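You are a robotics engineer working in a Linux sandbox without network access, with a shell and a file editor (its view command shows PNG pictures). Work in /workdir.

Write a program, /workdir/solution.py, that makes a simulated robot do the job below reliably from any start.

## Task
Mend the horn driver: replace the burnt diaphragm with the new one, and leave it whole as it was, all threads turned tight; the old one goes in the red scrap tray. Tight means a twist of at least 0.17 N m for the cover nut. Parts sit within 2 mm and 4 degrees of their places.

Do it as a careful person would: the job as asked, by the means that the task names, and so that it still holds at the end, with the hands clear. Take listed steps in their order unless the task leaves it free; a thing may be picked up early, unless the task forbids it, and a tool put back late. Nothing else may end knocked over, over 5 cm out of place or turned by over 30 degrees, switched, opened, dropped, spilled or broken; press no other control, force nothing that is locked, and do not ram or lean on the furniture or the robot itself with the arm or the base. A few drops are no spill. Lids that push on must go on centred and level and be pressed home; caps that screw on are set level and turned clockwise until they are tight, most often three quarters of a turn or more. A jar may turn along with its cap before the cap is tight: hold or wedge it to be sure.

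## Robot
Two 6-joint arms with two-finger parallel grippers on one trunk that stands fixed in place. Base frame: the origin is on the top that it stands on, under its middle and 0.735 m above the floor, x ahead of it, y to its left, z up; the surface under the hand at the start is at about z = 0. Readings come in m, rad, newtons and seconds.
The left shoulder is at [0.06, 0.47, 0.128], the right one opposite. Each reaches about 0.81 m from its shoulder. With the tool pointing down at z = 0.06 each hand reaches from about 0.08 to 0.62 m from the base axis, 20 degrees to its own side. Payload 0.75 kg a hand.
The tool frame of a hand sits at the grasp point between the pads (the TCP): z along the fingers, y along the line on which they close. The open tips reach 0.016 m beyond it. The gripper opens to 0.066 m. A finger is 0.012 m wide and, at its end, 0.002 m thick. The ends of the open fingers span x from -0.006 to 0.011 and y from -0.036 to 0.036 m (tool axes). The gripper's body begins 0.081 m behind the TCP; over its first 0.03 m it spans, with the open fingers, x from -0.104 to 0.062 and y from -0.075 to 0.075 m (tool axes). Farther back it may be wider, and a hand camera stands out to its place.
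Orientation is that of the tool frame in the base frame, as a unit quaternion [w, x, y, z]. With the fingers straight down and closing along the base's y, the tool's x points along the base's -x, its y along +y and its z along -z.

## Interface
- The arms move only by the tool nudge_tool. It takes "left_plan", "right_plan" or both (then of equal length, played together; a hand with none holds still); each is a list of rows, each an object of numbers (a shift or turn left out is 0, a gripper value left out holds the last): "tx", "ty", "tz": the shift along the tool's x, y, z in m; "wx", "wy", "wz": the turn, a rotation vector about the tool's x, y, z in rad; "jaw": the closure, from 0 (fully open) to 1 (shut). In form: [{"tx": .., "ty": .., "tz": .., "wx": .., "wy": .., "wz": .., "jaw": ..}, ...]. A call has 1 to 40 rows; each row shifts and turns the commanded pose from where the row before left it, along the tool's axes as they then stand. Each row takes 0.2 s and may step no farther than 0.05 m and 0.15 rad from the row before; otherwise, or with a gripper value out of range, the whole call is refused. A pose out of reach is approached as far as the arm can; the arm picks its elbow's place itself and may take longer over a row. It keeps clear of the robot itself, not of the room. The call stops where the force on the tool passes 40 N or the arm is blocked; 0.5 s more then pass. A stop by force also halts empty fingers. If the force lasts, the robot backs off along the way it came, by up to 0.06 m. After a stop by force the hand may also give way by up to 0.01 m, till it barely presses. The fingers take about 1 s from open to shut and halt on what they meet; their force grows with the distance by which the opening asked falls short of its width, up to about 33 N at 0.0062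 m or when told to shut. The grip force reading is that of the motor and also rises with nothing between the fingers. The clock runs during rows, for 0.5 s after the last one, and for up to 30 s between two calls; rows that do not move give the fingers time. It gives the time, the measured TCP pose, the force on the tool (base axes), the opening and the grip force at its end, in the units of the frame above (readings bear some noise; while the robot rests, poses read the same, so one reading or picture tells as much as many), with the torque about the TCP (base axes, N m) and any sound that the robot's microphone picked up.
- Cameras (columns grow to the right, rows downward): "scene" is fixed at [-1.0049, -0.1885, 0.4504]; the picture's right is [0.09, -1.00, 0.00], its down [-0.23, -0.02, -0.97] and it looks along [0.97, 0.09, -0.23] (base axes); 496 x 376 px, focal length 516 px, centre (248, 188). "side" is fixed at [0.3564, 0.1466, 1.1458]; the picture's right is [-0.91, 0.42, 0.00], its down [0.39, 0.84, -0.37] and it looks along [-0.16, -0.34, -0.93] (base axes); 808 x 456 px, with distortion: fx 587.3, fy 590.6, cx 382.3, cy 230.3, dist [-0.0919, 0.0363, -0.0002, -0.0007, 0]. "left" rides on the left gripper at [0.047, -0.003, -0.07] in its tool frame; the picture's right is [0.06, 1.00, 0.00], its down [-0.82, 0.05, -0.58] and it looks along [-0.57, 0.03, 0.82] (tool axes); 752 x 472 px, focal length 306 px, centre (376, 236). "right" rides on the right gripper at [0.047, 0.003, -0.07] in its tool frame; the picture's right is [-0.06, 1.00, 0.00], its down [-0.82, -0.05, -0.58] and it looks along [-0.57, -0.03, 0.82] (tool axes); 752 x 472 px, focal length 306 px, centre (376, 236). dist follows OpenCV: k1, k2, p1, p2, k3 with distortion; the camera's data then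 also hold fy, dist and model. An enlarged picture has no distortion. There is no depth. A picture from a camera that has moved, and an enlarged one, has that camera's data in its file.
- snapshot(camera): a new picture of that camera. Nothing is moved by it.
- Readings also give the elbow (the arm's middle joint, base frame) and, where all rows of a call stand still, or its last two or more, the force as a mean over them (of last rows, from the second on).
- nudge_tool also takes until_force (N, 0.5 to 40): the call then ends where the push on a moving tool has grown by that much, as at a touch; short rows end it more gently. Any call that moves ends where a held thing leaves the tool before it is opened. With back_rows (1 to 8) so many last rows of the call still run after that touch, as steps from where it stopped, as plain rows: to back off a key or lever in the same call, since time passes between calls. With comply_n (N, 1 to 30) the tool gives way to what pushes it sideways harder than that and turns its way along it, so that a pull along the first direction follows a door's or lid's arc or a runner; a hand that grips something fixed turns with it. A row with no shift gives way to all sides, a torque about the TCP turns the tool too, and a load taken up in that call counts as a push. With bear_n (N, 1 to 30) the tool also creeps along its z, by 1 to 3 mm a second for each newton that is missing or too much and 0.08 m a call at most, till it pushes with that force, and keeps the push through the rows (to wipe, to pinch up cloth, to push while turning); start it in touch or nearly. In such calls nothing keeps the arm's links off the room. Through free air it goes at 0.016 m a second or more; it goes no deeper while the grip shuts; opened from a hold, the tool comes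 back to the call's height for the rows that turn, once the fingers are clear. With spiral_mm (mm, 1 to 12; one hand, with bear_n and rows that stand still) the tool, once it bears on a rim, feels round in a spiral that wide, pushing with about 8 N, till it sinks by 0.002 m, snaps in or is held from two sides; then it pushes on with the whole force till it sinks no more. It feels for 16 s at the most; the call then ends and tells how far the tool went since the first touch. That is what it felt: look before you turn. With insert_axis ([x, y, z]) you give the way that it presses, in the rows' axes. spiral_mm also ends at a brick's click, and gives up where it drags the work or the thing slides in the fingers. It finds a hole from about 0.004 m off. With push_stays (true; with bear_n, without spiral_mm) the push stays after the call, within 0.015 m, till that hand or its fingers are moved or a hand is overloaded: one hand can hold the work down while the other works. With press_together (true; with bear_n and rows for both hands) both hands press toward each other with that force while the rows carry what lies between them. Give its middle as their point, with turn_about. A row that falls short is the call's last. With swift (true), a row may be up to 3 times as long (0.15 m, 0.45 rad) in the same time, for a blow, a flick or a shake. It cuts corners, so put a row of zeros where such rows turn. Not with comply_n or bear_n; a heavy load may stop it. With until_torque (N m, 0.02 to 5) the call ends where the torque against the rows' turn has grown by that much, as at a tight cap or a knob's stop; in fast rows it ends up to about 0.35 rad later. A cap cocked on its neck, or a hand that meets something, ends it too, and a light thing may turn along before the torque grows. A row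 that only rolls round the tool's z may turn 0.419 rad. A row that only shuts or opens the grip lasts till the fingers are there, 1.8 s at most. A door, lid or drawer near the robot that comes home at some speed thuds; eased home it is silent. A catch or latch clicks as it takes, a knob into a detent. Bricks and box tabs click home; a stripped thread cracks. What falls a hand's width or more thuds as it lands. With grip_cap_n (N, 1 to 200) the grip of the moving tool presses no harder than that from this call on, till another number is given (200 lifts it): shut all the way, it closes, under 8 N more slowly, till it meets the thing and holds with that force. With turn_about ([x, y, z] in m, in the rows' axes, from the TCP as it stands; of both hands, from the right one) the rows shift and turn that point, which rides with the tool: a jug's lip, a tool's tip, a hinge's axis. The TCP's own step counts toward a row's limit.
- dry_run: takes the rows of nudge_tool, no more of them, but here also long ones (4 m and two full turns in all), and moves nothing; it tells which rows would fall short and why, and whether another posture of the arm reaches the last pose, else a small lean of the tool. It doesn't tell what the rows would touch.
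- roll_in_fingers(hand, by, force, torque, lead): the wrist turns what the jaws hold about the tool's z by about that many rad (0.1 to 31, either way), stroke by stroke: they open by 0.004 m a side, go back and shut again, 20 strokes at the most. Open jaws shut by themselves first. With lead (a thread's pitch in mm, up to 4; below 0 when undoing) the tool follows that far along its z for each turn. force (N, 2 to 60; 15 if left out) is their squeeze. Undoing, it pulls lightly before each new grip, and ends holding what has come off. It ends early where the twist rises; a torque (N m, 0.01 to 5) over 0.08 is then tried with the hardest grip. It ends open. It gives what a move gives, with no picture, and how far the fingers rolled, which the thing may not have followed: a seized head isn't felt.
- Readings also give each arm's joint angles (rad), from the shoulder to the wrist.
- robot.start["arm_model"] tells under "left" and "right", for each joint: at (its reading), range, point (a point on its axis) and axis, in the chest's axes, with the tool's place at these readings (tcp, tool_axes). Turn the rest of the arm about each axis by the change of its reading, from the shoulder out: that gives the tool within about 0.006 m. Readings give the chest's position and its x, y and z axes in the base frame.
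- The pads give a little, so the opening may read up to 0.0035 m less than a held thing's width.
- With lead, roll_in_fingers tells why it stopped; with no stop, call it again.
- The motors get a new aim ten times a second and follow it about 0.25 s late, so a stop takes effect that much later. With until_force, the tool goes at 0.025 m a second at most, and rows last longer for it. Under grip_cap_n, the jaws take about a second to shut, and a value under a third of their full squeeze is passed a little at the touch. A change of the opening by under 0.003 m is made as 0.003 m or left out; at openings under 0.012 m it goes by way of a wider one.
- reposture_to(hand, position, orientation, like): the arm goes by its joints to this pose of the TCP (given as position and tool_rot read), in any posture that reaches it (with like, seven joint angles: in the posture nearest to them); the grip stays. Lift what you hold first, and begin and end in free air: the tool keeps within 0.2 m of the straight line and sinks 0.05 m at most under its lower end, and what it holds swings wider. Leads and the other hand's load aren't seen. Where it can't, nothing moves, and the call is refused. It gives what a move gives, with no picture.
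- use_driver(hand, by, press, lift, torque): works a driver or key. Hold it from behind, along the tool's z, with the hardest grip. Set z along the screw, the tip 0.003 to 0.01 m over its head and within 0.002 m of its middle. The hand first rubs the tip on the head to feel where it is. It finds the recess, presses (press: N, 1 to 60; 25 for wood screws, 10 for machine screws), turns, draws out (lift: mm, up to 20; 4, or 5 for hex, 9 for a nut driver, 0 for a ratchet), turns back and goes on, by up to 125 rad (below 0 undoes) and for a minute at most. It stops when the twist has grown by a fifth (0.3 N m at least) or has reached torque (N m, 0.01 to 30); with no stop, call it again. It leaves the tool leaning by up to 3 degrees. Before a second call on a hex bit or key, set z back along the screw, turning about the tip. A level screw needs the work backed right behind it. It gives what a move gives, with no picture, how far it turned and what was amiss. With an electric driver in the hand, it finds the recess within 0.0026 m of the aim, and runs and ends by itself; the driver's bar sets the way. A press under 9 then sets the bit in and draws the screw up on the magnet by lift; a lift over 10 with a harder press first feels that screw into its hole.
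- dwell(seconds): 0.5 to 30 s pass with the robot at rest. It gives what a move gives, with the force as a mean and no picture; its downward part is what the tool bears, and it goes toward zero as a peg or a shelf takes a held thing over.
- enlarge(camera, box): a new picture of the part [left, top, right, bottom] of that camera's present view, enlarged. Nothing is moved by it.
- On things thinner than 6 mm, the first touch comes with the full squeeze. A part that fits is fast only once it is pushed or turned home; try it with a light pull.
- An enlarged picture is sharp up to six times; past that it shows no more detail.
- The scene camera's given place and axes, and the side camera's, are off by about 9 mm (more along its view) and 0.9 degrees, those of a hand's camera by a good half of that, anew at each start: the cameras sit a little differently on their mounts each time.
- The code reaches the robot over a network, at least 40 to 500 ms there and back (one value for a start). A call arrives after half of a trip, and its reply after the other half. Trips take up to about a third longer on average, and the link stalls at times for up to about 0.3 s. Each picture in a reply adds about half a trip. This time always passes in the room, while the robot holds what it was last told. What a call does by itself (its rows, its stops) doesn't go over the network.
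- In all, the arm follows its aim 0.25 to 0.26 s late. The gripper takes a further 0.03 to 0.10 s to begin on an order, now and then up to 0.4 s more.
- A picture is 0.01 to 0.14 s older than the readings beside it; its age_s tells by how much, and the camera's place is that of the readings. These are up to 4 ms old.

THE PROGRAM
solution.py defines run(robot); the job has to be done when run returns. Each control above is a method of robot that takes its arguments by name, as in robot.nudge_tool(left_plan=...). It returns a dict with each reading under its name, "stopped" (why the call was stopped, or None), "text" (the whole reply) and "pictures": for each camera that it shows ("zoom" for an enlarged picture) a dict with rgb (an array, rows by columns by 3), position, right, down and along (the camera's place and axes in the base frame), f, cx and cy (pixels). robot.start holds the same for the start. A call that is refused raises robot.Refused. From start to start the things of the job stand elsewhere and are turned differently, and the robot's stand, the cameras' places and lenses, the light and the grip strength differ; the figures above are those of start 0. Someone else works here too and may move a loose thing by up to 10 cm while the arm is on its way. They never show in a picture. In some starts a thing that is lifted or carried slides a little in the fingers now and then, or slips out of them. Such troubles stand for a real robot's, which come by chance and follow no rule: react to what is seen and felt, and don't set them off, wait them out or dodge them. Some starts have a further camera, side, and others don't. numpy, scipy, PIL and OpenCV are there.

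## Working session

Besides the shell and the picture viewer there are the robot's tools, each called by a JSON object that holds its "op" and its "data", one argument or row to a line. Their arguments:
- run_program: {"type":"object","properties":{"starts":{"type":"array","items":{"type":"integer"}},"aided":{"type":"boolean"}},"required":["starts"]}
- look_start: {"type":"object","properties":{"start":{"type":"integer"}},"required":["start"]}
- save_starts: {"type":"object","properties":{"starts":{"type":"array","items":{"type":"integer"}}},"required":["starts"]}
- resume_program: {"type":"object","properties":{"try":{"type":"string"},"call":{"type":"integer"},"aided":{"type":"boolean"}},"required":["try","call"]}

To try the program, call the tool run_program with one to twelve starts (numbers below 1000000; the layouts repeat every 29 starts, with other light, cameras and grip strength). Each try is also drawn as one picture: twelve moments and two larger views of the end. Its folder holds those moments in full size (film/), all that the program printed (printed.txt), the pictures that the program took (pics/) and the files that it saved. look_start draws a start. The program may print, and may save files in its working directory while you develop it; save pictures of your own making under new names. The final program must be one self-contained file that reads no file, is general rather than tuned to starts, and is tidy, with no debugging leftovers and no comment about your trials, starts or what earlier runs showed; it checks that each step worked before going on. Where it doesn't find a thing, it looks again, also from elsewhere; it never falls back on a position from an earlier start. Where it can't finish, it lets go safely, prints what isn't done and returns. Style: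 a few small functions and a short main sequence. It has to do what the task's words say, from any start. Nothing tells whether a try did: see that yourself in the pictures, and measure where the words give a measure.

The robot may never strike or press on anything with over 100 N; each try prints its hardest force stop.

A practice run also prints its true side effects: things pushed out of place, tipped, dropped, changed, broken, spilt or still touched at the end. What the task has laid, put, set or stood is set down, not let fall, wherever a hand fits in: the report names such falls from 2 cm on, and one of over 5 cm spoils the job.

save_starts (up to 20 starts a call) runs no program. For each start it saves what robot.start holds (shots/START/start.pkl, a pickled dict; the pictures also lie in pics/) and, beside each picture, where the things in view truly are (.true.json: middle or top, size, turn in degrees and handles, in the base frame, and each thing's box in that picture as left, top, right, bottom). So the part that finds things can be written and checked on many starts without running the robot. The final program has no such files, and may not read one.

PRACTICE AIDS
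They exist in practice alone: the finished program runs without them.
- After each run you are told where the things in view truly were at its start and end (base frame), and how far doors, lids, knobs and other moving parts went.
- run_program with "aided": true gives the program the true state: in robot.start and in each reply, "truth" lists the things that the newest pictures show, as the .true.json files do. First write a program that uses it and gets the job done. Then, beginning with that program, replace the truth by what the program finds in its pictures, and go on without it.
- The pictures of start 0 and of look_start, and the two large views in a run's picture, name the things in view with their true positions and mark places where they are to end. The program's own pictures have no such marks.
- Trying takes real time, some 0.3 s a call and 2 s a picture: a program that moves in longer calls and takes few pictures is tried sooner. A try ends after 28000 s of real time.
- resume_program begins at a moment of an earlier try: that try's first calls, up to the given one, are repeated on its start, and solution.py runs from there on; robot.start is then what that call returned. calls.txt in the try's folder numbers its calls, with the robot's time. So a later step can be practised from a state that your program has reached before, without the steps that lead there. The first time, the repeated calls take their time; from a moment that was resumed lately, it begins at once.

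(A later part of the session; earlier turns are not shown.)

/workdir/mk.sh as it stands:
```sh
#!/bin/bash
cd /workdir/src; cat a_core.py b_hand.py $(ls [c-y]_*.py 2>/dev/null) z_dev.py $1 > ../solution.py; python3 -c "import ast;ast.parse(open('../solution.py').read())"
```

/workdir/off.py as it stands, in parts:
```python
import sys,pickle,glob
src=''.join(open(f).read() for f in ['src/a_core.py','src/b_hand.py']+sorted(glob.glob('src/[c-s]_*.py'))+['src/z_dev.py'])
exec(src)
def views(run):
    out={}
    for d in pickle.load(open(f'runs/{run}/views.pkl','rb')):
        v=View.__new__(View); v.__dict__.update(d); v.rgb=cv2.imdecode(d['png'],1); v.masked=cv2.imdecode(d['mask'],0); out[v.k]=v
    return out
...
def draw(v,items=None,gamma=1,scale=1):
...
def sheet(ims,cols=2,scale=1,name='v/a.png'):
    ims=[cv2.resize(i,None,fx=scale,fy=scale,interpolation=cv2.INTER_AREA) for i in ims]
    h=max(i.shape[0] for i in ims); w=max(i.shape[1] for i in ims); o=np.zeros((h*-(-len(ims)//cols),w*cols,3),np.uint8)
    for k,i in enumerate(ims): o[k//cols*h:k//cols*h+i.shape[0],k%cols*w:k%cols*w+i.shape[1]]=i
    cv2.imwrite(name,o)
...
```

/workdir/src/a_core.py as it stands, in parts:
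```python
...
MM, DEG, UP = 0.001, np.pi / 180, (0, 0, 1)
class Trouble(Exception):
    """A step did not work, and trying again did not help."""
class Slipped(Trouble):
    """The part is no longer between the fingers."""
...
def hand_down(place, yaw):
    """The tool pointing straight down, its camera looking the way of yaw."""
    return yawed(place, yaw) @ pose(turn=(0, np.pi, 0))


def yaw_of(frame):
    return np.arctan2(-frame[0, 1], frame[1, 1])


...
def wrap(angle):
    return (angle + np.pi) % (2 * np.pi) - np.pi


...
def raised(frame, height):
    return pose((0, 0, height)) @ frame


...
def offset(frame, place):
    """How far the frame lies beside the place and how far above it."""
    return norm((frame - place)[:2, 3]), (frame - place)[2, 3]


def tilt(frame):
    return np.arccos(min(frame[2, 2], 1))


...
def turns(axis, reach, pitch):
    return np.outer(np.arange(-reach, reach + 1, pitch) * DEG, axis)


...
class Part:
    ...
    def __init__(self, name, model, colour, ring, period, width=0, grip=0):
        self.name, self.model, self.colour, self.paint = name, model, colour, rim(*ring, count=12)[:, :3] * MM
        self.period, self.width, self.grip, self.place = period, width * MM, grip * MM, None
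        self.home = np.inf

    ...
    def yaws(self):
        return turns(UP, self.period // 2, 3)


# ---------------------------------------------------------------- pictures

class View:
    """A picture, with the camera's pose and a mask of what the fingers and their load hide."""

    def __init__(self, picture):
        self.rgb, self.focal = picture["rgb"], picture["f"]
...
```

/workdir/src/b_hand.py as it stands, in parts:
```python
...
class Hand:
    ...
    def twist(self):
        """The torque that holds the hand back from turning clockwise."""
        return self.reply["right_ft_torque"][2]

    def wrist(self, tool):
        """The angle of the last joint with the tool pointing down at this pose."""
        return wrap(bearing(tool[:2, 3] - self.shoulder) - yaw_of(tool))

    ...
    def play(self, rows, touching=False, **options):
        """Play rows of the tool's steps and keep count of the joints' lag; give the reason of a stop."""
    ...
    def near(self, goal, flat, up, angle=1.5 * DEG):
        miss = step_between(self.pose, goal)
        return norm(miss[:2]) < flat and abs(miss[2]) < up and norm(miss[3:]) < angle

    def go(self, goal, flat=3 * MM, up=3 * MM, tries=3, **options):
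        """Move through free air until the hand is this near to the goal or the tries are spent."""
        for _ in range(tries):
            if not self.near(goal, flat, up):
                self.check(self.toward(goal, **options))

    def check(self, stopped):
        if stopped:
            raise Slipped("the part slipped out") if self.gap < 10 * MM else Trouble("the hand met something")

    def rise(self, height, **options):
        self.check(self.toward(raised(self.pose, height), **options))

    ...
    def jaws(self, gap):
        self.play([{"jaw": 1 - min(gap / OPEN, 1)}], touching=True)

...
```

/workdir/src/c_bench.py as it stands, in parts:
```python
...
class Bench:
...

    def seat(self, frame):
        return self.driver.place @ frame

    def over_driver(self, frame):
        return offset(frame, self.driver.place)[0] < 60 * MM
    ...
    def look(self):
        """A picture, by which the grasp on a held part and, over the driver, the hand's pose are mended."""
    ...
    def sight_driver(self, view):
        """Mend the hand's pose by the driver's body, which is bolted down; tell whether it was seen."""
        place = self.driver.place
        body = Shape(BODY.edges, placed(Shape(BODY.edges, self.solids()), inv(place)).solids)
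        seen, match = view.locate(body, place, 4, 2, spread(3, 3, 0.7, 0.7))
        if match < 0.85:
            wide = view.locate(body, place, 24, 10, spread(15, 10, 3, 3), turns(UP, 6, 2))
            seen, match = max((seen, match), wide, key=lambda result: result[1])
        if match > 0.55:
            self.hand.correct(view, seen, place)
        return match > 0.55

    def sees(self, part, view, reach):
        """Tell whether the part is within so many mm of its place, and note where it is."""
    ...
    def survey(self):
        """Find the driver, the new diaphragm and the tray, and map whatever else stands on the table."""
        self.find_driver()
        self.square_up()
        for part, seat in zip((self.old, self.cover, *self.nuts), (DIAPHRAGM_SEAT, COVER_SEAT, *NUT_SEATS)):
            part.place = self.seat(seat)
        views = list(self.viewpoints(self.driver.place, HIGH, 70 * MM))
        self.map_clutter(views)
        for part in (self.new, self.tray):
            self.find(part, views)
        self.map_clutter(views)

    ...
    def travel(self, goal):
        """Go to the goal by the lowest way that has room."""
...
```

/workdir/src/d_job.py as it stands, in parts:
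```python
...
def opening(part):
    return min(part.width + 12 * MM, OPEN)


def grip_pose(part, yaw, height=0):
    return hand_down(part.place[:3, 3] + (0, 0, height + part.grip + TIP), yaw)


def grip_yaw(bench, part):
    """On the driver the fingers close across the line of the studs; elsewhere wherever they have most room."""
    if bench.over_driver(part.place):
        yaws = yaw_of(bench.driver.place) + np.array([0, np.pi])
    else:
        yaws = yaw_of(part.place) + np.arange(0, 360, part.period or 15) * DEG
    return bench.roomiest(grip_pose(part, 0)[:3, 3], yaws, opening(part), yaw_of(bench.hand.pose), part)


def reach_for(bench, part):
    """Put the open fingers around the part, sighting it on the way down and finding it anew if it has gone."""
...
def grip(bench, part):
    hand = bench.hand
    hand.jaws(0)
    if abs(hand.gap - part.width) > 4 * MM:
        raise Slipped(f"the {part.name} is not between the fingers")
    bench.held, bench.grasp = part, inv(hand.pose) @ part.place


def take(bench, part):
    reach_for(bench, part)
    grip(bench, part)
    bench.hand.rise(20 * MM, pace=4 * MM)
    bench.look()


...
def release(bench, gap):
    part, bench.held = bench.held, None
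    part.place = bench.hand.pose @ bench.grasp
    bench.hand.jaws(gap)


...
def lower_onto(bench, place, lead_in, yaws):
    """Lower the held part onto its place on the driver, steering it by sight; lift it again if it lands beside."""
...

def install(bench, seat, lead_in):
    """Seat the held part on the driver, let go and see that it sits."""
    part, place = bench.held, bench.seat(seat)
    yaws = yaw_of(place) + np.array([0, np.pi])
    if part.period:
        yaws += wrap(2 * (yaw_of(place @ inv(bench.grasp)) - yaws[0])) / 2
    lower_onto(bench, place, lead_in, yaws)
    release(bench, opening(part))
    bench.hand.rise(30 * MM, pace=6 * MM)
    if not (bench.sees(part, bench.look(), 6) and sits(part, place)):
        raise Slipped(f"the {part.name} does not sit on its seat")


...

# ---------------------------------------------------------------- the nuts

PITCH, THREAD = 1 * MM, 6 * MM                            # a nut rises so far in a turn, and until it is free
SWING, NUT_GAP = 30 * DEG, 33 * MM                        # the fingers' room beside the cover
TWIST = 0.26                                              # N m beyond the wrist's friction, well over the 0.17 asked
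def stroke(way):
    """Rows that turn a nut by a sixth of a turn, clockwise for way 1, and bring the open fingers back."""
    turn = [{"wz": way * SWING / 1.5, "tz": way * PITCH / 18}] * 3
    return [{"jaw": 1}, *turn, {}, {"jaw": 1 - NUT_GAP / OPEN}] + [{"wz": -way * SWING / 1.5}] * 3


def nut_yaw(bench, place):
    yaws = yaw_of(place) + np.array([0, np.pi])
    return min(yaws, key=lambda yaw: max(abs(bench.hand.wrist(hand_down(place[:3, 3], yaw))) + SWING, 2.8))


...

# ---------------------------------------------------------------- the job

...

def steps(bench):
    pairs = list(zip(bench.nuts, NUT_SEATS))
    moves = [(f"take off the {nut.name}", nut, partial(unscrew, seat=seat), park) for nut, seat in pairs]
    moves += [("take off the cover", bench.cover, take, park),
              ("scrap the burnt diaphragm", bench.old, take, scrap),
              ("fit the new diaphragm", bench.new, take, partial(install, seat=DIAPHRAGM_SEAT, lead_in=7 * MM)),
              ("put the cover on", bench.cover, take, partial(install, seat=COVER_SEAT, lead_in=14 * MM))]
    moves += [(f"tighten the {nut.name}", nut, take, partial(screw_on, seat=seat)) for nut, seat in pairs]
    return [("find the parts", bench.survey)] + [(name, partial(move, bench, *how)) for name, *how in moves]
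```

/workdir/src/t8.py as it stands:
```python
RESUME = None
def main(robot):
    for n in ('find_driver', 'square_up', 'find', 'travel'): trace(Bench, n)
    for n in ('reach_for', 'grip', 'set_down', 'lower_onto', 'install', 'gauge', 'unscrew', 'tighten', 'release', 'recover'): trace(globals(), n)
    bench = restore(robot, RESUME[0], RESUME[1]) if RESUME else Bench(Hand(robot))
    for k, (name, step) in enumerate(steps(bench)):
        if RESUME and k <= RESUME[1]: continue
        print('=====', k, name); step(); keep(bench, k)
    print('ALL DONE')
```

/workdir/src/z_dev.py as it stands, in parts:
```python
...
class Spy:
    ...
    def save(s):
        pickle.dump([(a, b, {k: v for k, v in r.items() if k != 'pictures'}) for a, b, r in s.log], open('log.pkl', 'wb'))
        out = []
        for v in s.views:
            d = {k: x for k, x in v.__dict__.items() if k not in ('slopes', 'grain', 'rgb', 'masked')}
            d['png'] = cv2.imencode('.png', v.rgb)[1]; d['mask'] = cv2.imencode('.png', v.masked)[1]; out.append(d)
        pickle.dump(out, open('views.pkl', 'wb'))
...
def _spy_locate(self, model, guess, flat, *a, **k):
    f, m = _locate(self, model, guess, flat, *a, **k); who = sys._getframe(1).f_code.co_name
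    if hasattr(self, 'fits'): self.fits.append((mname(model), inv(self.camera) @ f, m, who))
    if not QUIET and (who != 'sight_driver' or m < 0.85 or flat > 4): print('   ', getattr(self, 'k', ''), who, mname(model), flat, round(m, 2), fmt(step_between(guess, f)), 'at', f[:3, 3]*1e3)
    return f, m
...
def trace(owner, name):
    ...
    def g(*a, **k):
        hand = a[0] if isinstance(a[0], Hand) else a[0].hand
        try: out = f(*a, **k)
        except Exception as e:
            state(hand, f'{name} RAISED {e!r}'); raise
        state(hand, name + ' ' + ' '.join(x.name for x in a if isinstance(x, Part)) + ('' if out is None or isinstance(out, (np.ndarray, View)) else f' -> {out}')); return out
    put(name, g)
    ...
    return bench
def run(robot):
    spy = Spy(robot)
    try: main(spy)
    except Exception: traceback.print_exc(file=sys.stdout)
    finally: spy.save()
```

View /workdir/v/a.png

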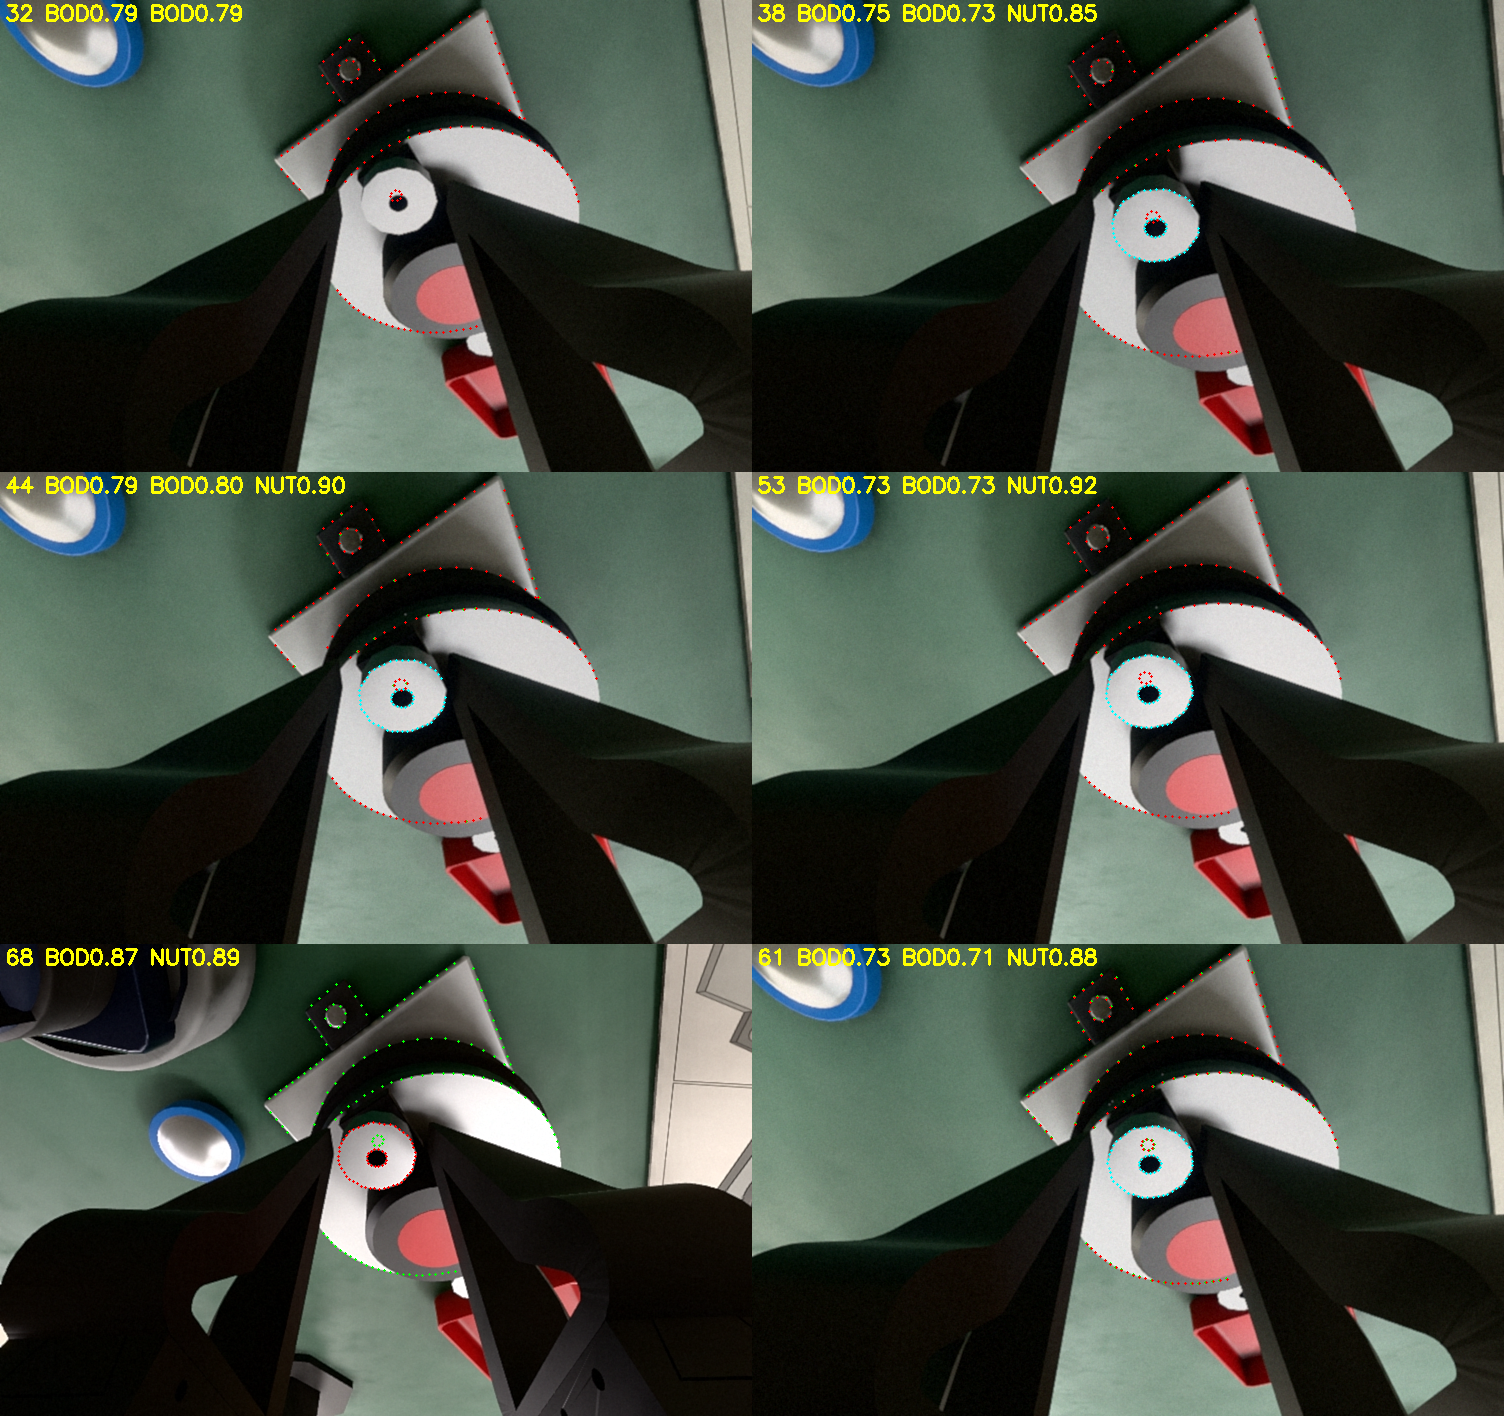

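```bash
cd /workdir && python3 - <<'EOF'
p='src/a_core.py'; s=open(p).read()
s=s.replace("self.period, self.width, self.grip, self.place = period, width * MM, grip * MM, None\n        self.home = np.inf","self.period, self.width, self.grip = period, width * MM, grip * MM\n        self.place = self.seat = None")
s=s.replace('''        return turns(UP, self.period // 2, 3)
''','''        return turns(UP, self.period // 2, 3)

    @property
    def sits(self):
        if self.seat is None:
            return False
        beside, above = offset(self.place, self.seat)
        return beside < 2 * MM and abs(above) < 1.5 * MM and tilt(self.place) < 4 * DEG
''')
open(p,'w').write(s)
p='src/c_bench.py'; s=open(p).read()
s=s.replace('''    def seat(self, frame):
        return self.driver.place @ frame

''','')
s=s.replace('''            part.place = self.seat(seat)
''','''            part.place, part.seat = self.driver.place @ seat, self.driver.place @ seat
        self.new.seat = self.old.seat
''')
s=s.replace('''            seen, match = max((seen, match), wide, key=lambda result: result[1])
        if match > 0.55:''','''            seen, match = wide if wide[1] > match + 0.05 else (seen, match)
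        if match > 0.55:''')
open(p,'w').write(s)

p='src/d_job.py'; s=open(p).read()
s=s.replace('''def take(bench, part):
    reach_for(bench, part)
''','''def take(bench, part):
    reach_for(bench, part)
    if part.sits:
        part.seat[:3, 3] = part.place[:3, 3]
''')
a=s.index('def install(bench, seat, lead_in):'); b=s.index('# ---------------------------------------------------------------- the nuts')
s=s[:a]+'''def install(bench, lead_in):
    """Seat the held part on the driver, let go and see that it sits."""
    part = bench.held
    yaws = yaw_of(part.seat) + np.array([0, np.pi])
    if part.period:
        yaws += yaw_of(part.seat @ inv(bench.grasp)) - yaws[0]
    lower_onto(bench, part.seat, lead_in, yaws)
    release(bench, opening(part))
    if not (bench.sees(part, bench.look(), 6) and part.sits):
        raise Slipped(f"the {part.name} does not sit on its seat")
    bench.hand.rise(30 * MM, pace=6 * MM)


'''+s[b:]
a=s.index('def nut_yaw(bench, place):'); b=s.index('# ---------------------------------------------------------------- the job')
s=s[:a]+'''def nut_yaw(bench, nut):
    """The middle of the hand's swing at this nut: camera outward, unless the wrist would run out."""
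    yaws = yaw_of(nut.seat) + np.array([0, np.pi])
    return min(yaws, key=lambda yaw: max(abs(bench.hand.wrist(hand_down(nut.seat[:3, 3], yaw))) + SWING, 2.8))


def gauge(bench, nut):
    """How high the nut stands over its seat."""
    for reach in (4, 8):
        if bench.sees(nut, bench.look(), reach) and offset(nut.place, nut.seat)[0] < 3 * MM:
            return offset(nut.place, nut.seat)[1]
    raise Slipped(f"the {nut.name} is not on its stud")


def straddle(bench, nut, swing):
    goal = grip_pose(nut, nut_yaw(bench, nut) + swing)
    if not bench.hand.near(goal, 2 * MM, 1.5 * MM, 3 * DEG):
        bench.hand.go(goal, 1 * MM, 1 * MM, pace=6 * MM)


def spin(bench, nut, way, count):
    """Turn the nut by so many strokes, and give its height then."""
    straddle(bench, nut, way * SWING)
    bench.hand.check(bench.hand.play(stroke(way) * count))
    return gauge(bench, nut)


def pull_off(bench, nut):
    """Lift the nut, still undoing it so that the thread cannot catch; tell whether it came."""
    straddle(bench, nut, -SWING)
    grip(bench, nut)
    bench.hand.play([{"wz": -SWING / 4, "tz": -lift * MM} for lift in (0, 0, 0, 0, 1, 2, 2, 2)], touching=True)
    bench.look()
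    if offset(bench.hand.pose @ bench.grasp, nut.seat)[1] < THREAD + 2 * MM:
        release(bench, NUT_GAP)
        return False
    bench.hand.rise(14 * MM, pace=4 * MM)
    return True


def unscrew(bench, nut):
    """Note where the nut sits when tight, undo it until it rises no more and lift it off."""
    hand, yaw = bench.hand, nut_yaw(bench, nut) + SWING
    hand.jaws(NUT_GAP)
    bench.travel(grip_pose(nut, yaw, 50 * MM))
    for height in (16 * MM, 0):
        bench.look()
        hand.go(grip_pose(nut, yaw, height), 1 * MM, 1.5 * MM, pace=6 * MM)
    height = gauge(bench, nut)
    nut.seat[:3, 3] = nut.place[:3, 3]
    for _ in range(18):
        before, height = height, spin(bench, nut, -1, 4)
        if height > THREAD - 0.7 * PITCH and height - before < PITCH / 3 and pull_off(bench, nut):
            return
    raise Trouble(f"the {nut.name} does not come undone")


def screw_on(bench):
    """Set the held nut on its stud, run it nearly down and tighten it."""
    hand, nut = bench.hand, bench.held
    lower_onto(bench, raised(nut.seat, THREAD), 2 * MM, [nut_yaw(bench, nut) + SWING])
    hand.play([{"wz": SWING / 1.5}] * 3, touching=True)
    release(bench, NUT_GAP)
    height = gauge(bench, nut)
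    for _ in range(14):
        count = min(4, int(6 * (height / PITCH - 0.5)))
        if count < 1:
            return tighten(bench, nut)
        height = spin(bench, nut, 1, count)
    raise Trouble(f"the {nut.name} does not run down")


def twist_after(hand, turn):
    hand.play([{"wz": turn}], touching=True)
    return hand.twist


def tighten(bench, nut):
    """Turn on by feel, in smaller steps once the nut bites, until it holds against the full twist."""
    hand, end = bench.hand, nut_yaw(bench, nut) - SWING
    for _ in range(12):
        straddle(bench, nut, SWING + 4 * DEG)
        friction = np.mean([twist_after(hand, 1.5 * DEG) for _ in range(5)][1:])
        hand.jaws(0)
        felt = [0, 0]
        while np.mean(felt[-2:]) < TWIST and wrap(yaw_of(hand.pose) - end) > 4 * DEG and len(felt) < 40:
            felt.append(twist_after(hand, (2 if felt[-1] > 0.07 else 7) * DEG) - friction)
        print('felt', round(friction, 3), np.array(felt))
        hand.jaws(NUT_GAP)
        if abs(gauge(bench, nut)) < 0.7 * MM and np.mean(felt[-2:]) >= TWIST:
            return hand.rise(40 * MM, pace=8 * MM)
    raise Trouble(f"the {nut.name} does not get tight")


'''+s[b:]
a=s.index('def steps(bench):')
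s=s[:a]+'''def steps(bench):
    moves = [(f"take off the {nut.name}", nut, unscrew, park) for nut in bench.nuts]
    moves += [("take off the cover", bench.cover, take, park),
              ("scrap the burnt diaphragm", bench.old, take, scrap),
              ("fit the new diaphragm", bench.new, take, partial(install, lead_in=7 * MM)),
              ("put the cover on", bench.cover, take, partial(install, lead_in=14 * MM))]
    moves += [(f"tighten the {nut.name}", nut, take, screw_on) for nut in bench.nuts]
    return [("find the parts", bench.survey)] + [(name, partial(move, bench, *how)) for name, *how in moves]
'''
open(p,'w').write(s)
p='src/z_dev.py'; s=open(p).read()
s=s.replace("(who != 'sight_driver' or m < 0.85 or flat > 4)","(who != 'sight_driver' or m < 0.65)")
s=s.replace("f' -> {out}')","f' -> {round(out*1e3, 2) if isinstance(out, float) else out}')")
s=s.replace("    return bench\n","    bench.new.seat = bench.old.seat\n    return bench\n")
s=s.replace('''def run(robot):
    spy = Spy(robot)
    try: main(spy)
    except Exception: traceback.print_exc(file=sys.stdout)
    finally: spy.save()''','''def run(robot):
    spy = Spy(robot); out = sys.stdout; sys.stdout = open('trace.txt', 'w')
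    try: main(spy)
    except Exception: traceback.print_exc(file=sys.stdout)
    finally:
        spy.save(); sys.stdout.close(); sys.stdout = out
        L = open('trace.txt').read().split('\\n')
        print('\\n'.join([l[:150] for l in L if 'RAISED' in l or l.startswith('  !') or 'looking for' in l][:8] + [l[:150] for l in L if l.startswith('=====')][-1:] + L[-2:]))''')
open(p,'w').write(s)
EOF
./mk.sh t8.py
```

```text
(no output)
```

{"op": "run_program", "data": {
  "starts": [0,7,26],
  "aided": true
}}

```text
start 0: the program ran to its end; ended at 791 s after 361 calls; force stops 1, the hardest at 47 N; side effects: hd cover is still touched; picture: runs/016_start0/film.png
truly, at the start (base frame, m): new diaphragm middle [0.043, -0.093, 0.011], turned -90.0 degrees; back cover middle [0.216, -0.145, 0.073], turned -45.0 degrees; cover nut middle [0.185, -0.114, 0.072], turned -45.0 degrees; cover nut middle [0.247, -0.176, 0.072], turned -45.0 degrees; red scrap tray top [0.364, -0.308, 0.004], turned -45.0 degrees; red scrap tray middle [0.364, -0.308, 0.015], turned -45.0 degrees; leaflet middle [0.405, 0.004, 0.133], turned -39.0 degrees
truly, at the end (base frame, m): new diaphragm middle [0.216, -0.145, 0.064], turned -22.0 degrees; back cover middle [0.215, -0.142, 0.098], turned -38.0 degrees; cover nut middle [0.124, 0.004, 0.007], turned -146.0 degrees; cover nut middle [0.23, -0.183, 0.067], turned -72.0 degrees; burnt diaphragm middle [0.366, -0.303, 0.015], turned 45.0 degrees; red scrap tray top [0.364, -0.308, 0.004], turned -45.0 degrees; leaflet middle [0.405, 0.004, 0.133], turned -39.0 degrees; red scrap tray middle [0.364, -0.308, 0.015], turned -45.0 degrees
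74 gauge RAISED Slipped('the first nut is not on its stud') t 213.0 [ 183.44 -119.5    93.49] yaw -75 F [-0.1, 2.2, 1.2] gap 0.033 err [-0.26  1.4   0
74 unscrew RAISED Slipped('the first nut is not on its stud') t 213.0 [ 183.44 -119.5    93.49] yaw -75 F [-0.1, 2.2, 1.2] gap 0.033 err [-0.26  1.4  
the first nut is not on its stud; looking for it
167 gauge RAISED Slipped('the second nut is not on its stud') t 464.8 [ 240.28 -182.2    93.08] yaw 105 F [0.3, -0.1, 0.6] gap 0.033 err [-0.52  0.   
167 unscrew RAISED Slipped('the second nut is not on its stud') t 464.8 [ 240.28 -182.2    93.08] yaw 105 F [0.3, -0.1, 0.6] gap 0.033 err [-0.52  0. 
the second nut is not on its stud; looking for it
  ! 359 stopped in row 11 (right hand): the force on the tool passed its limit at 47 N (the readings are from after the stop); the commanded pose is n
  ! 361 None ['stops so far: 1, the hardest at 47 N'] [-0.7, 0.7, -4.4] 0.0549
===== 6 put the cover on
<run_path>.Trouble: the cover does not go onto its seat

start 7: the program ran to its end; ended at 278 s after 108 calls; force stops 0; side effects: hd leaflet is still touched; picture: runs/016_start7/film.png
truly, at the start (base frame, m): new diaphragm middle [0.018, -0.1, 0.011], turned -148.0 degrees; back cover middle [0.145, -0.074, 0.073], turned -45.0 degrees; cover nut middle [0.114, -0.043, 0.072], turned -45.0 degrees; cover nut middle [0.176, -0.105, 0.072], turned -45.0 degrees; red scrap tray top [0.293, -0.237, 0.004], turned -45.0 degrees; red scrap tray middle [0.293, -0.237, 0.015], turned -45.0 degrees
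truly, at the end (base frame, m): new diaphragm middle [0.018, -0.1, 0.011], turned -148.0 degrees; back cover middle [0.145, -0.074, 0.073], turned -45.0 degrees; cover nut middle [0.064, 0.053, 0.007], turned 131.0 degrees; cover nut middle [0.176, -0.105, 0.072], turned -45.0 degrees; red scrap tray top [0.293, -0.237, 0.004], turned -45.0 degrees; leaflet middle [0.392, 0.002, 0.133], turned -56.0 degrees; red scrap tray middle [0.293, -0.237, 0.015], turned -45.0 degrees
84 gauge RAISED Slipped('the first nut is not on its stud') t 232.0 [115.31 -52.01  93.82] yaw -77 F [0.5, 1.2, 0.6] gap 0.0331 err [ 2.51 -0.81 -3.58
84 unscrew RAISED Slipped('the first nut is not on its stud') t 232.0 [115.31 -52.01  93.82] yaw -77 F [0.5, 1.2, 0.6] gap 0.0331 err [ 2.51 -0.81 -3.
the first nut is not on its stud; looking for it
108 find RAISED Trouble('the first nut is not to be found') t 277.6 [343.51   1.1  154.88] yaw -175 F [1.5, 3.8, 0.9] gap 0.036 err [ 1.31 -1.8  -3.52
108 reach_for RAISED Trouble('the first nut is not to be found') t 277.6 [343.51   1.1  154.88] yaw -175 F [1.5, 3.8, 0.9] gap 0.036 err [ 1.31 -1.8  
===== 1 take off the first nut
<run_path>.Trouble: the first nut is not to be found

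start 26: the program ran to its end; ended at 641 s after 251 calls; force stops 0; side effects: none; picture: runs/016_start26/film.png
truly, at the start (base frame, m): new diaphragm middle [0.357, -0.153, 0.011], turned 130.0 degrees; back cover middle [0.216, -0.145, 0.073], turned -45.0 degrees; cover nut middle [0.185, -0.114, 0.072], turned -45.0 degrees; cover nut middle [0.247, -0.176, 0.072], turned -45.0 degrees; red scrap tray top [0.364, -0.308, 0.004], turned -45.0 degrees; red scrap tray middle [0.364, -0.308, 0.015], turned -45.0 degrees; leaflet middle [0.4, 0.039, 0.133], turned -47.0 degrees
truly, at the end (base frame, m): new diaphragm middle [0.216, -0.144, 0.064], turned -94.0 degrees; back cover middle [0.09, -0.272, 0.013], turned -44.0 degrees; cover nut middle [0.117, -0.046, 0.007], turned 169.0 degrees; cover nut middle [0.234, -0.282, 0.007], turned -121.0 degrees; burnt diaphragm middle [0.366, -0.307, 0.015], turned -135.0 degrees; red scrap tray top [0.364, -0.308, 0.004], turned -45.0 degrees; leaflet middle [0.4, 0.039, 0.133], turned -47.0 degrees; red scrap tray middle [0.364, -0.308, 0.015], turned -45.0 degrees
211 install RAISED Slipped('the new diaphragm does not sit on its seat') t 547.6 [ 210.43 -143.65   76.48] yaw -45 F [-2.9, -5.1, 12.6] gap 0.0606 err
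the new diaphragm does not sit on its seat; looking for it
251 find RAISED Trouble('the new diaphragm is not to be found') t 639.8 [237.97 -65.44 306.  ] yaw 76 F [5.6, 11.1, 8.2] gap 0.0657 err [-6.73 -0.64  
251 recover RAISED Trouble('the new diaphragm is not to be found') t 639.8 [237.97 -65.44 306.  ] yaw 76 F [5.6, 11.1, 8.2] gap 0.0657 err [-6.73 -0.6
===== 5 fit the new diaphragm
<run_path>.Trouble: the new diaphragm is not to be found
```

```bash
cd /workdir; for s in 0 7; do grep -v "sight_driver" runs/016_start$s/trace.txt | grep -B9 -A3 "gauge RAISED" | cut -c1-200 | head -32; done; python3 - <<'EOF'
exec(open('off.py').read())
V=views('016_start0'); W=views('016_start7'); ks=sorted(V); kw=sorted(W)
c=lambda im: im[60:330,200:560]
sheet([draw(V[k],[]) [0:330,160:600] for k in [k for k in ks if k<=73][-3:]]+[draw(V[k],[])[0:330,160:600] for k in [k for k in ks if k<=166][-3:]]+[draw(W[k],[])[0:330,160:600] for k in [k for k in kw if k<=83][-3:]],3,scale=1)
EOF
```

```text
    59 sees NUT 4 0.83 [0.39 0.09 0.38] mm [  0.31   0.04 -10.58] deg at [ 185.06 -115.47   72.61]
59 gauge first nut -> 5.83 t 177.0 [ 183.71 -115.46   92.6 ] yaw -75 F [-0.8, -1.3, -0.9] gap 0.0334 err [-0.09  1.34  0.5 ] mm [ 0.57 -1.34  3.54] deg
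    61 sees NUT 4 0.86 [-0.17  0.04  0.06] mm [ 0.12  0.13 -6.97] deg at [ 184.89 -115.43   72.67]
61 gauge first nut -> 5.89 t 188.4 [ 184.54 -115.74   93.33] yaw -75 F [0.4, 0.3, -0.7] gap 0.0336 err [0.04 1.46 0.53] mm [ 0.56 -1.32  3.13] deg
65 grip first nut t 193.2 [ 184.24 -115.44   92.43] yaw -75 F [0.4, -0.4, -0.4] gap 0.0238 err [0.04 1.46 0.53] mm [ 0.56 -1.32  3.13] deg
    67 check_grasp NUT 4 0.96 [-0.16 -0.95 -0.17] mm [-1.85  0.48 -1.19] deg at [ 183.86 -119.     74.79]
68 release  t 196.9 [ 183.51 -117.75   94.9 ] yaw -15 F [0.5, 1.3, -2.0] gap 0.0329 err [-0.29  1.25  0.4 ] mm [ 0.48 -1.4   3.78] deg
    73 sees NUT 4 0.22 [4.82 1.38 0.5 ] mm [-0.08  0.11  8.77] deg at [ 188.38 -117.87   75.16]
    74 sees NUT 8 0.27 [-0.3   6.41 -9.  ] mm [ 0.52  0.02 -0.39] deg at [ 183.27 -112.84   65.66]
74 gauge RAISED Slipped('the first nut is not on its stud') t 213.0 [ 183.44 -119.5    93.49] yaw -75 F [-0.1, 2.2, 1.2] gap 0.033 err [-0.26  1.4   0.29] mm [ 0.43 -1.57  3.69] deg
74 unscrew RAISED Slipped('the first nut is not on its stud') t 213.0 [ 183.44 -119.5    93.49] yaw -75 F [-0.1, 2.2, 1.2] gap 0.033 err [-0.26  1.4   0.29] mm [ 0.43 -1.57  3.69] deg
the first nut is not on its stud; looking for it
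    77 spot NUT 6 0.88 [-35.73  42.96  66.42] mm [-1.6  -0.57 -2.2 ] deg at [ 245.61 -177.15   66.42]
--
    151 check_grasp NUT 4 0.91 [ 0.08  0.22 -0.21] mm [ 0.04 -0.21  0.87] deg at [ 245.97 -178.73   73.87]
152 release  t 426.9 [ 245.28 -180.27   93.44] yaw 165 F [0.2, 1.1, -1.9] gap 0.0333 err [-0.22 -0.37  0.44] mm [ 0.02 -1.16  3.94] deg
    157 sees NUT 4 0.84 [ 0.08  0.01 -1.61] mm [ 0.33 -0.24 -7.81] deg at [ 246.09 -179.01   72.36]
157 gauge second nut -> 5.88 t 442.3 [ 246.47 -180.42   91.75] yaw 105 F [0.8, 0.6, 1.0] gap 0.0333 err [-0.03 -0.12  0.45] mm [ 0.15 -1.11  3.94] deg
158 grip second nut t 444.2 [ 246.87 -181.12   92.05] yaw 104 F [0.0, -2.8, -0.1] gap 0.0229 err [-0.03 -0.12  0.45] mm [ 0.15 -1.11  3.94] deg
    160 check_grasp NUT 4 0.83 [-0.92  0.24  0.01] mm [ 0.12 -0.42 -7.11] deg at [ 242.53 -181.83   74.3 ]
161 release  t 447.9 [ 245.82 -182.04   94.26] yaw 164 F [0.3, 1.3, -1.3] gap 0.0327 err [-0.18 -0.14  0.56] mm [-0.07 -1.11  3.87] deg
    166 sees NUT 4 0.2 [-0.22 -2.44 -7.05] mm [  0.23   0.01 -17.5 ] deg at [ 242.16 -184.36   67.36]
    167 sees NUT 8 0.25 [-7.59  8.3   4.22] mm [-0.32 -0.9  -1.43] deg at [ 234.79 -173.62   78.63]
167 gauge RAISED Slipped('the second nut is not on its stud') t 464.8 [ 240.28 -182.2    93.08] yaw 105 F [0.3, -0.1, 0.6] gap 0.033 err [-0.52  0.    0.48] mm [ 0.19 -1.3   3.72] deg
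167 unscrew RAISED Slipped('the second nut is not on its stud') t 464.8 [ 240.28 -182.2    93.08] yaw 105 F [0.3, -0.1, 0.6] gap 0.033 err [-0.52  0.    0.48] mm [ 0.19 -1.3   3.72] deg
the second nut is not on its stud; looking for it
    170 spot NUT 6 0.38 [ 13.9   13.   -17.44] mm [-2.25  1.22  3.37] deg at [437.68 -49.5  -17.44]
    72 sees NUT 4 0.92 [-0.07 -0.29  0.36] mm [ 0.01  0.32 -1.61] deg at [115.41 -49.22  72.29]
72 gauge first nut -> 5.59 t 197.9 [116.3  -50.33  90.41] yaw -77 F [0.9, 2.2, 0.6] gap 0.0335 err [ 2.5  -1.33 -3.69] mm [ 0.36 -3.81  3.14] deg
    74 sees NUT 4 0.9 [-0.08 -0.01  0.  ] mm [-0.09  0.02 -0.02] deg at [115.33 -49.23  72.29]
74 gauge first nut -> 5.59 t 209.1 [116.55 -50.26  91.57] yaw -77 F [0.4, 0.1, 1.0] gap 0.0328 err [ 2.35 -1.36 -3.63] mm [ 0.31 -3.92  3.25] deg
75 grip first nut t 210.8 [115.25 -50.26  91.77] yaw -77 F [0.6, 1.7, -0.9] gap 0.022 err [ 2.35 -1.36 -3.63] mm [ 0.31 -3.92  3.25] deg
    77 check_grasp NUT 4 0.93 [-0.01 -0.5   0.37] mm [-1.82  0.11  3.92] deg at [114.55 -53.01  74.57]
78 release  t 214.9 [116.13 -52.54  94.25] yaw -17 F [-1.4, -2.8, -3.0] gap 0.0331 err [ 2.83 -1.04 -3.65] mm [ 0.41 -3.43  3.26] deg
    83 sees NUT 4 0.2 [4.52 3.47 2.62] mm [-0.53  0.57 18.29] deg at [119.39 -49.19  77.18]
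    84 sees NUT 8 0.3 [-0.48  6.17 -9.93] mm [0.48 0.14 6.2 ] deg at [114.39 -46.49  64.63]
84 gauge RAISED Slipped('the first nut is not on its stud') t 232.0 [115.31 -52.01  93.82] yaw -77 F [0.5, 1.2, 0.6] gap 0.0331 err [ 2.51 -0.81 -3.58] mm [ 0.43 -3.89  3.28] deg
84 unscrew RAISED Slipped('the first nut is not on its stud') t 232.0 [115.31 -52.01  93.82] yaw -77 F [0.5, 1.2, 0.6] gap 0.0331 err [ 2.51 -0.81 -3.58] mm [ 0.43 -3.89  3.28] deg
the first nut is not on its stud; looking for it
    87 spot NUT 6 0.91 [-30.21  46.04  65.92] mm [-1.89 -1.16  1.6 ] deg at [ 176.39 -112.67   65.92]
```

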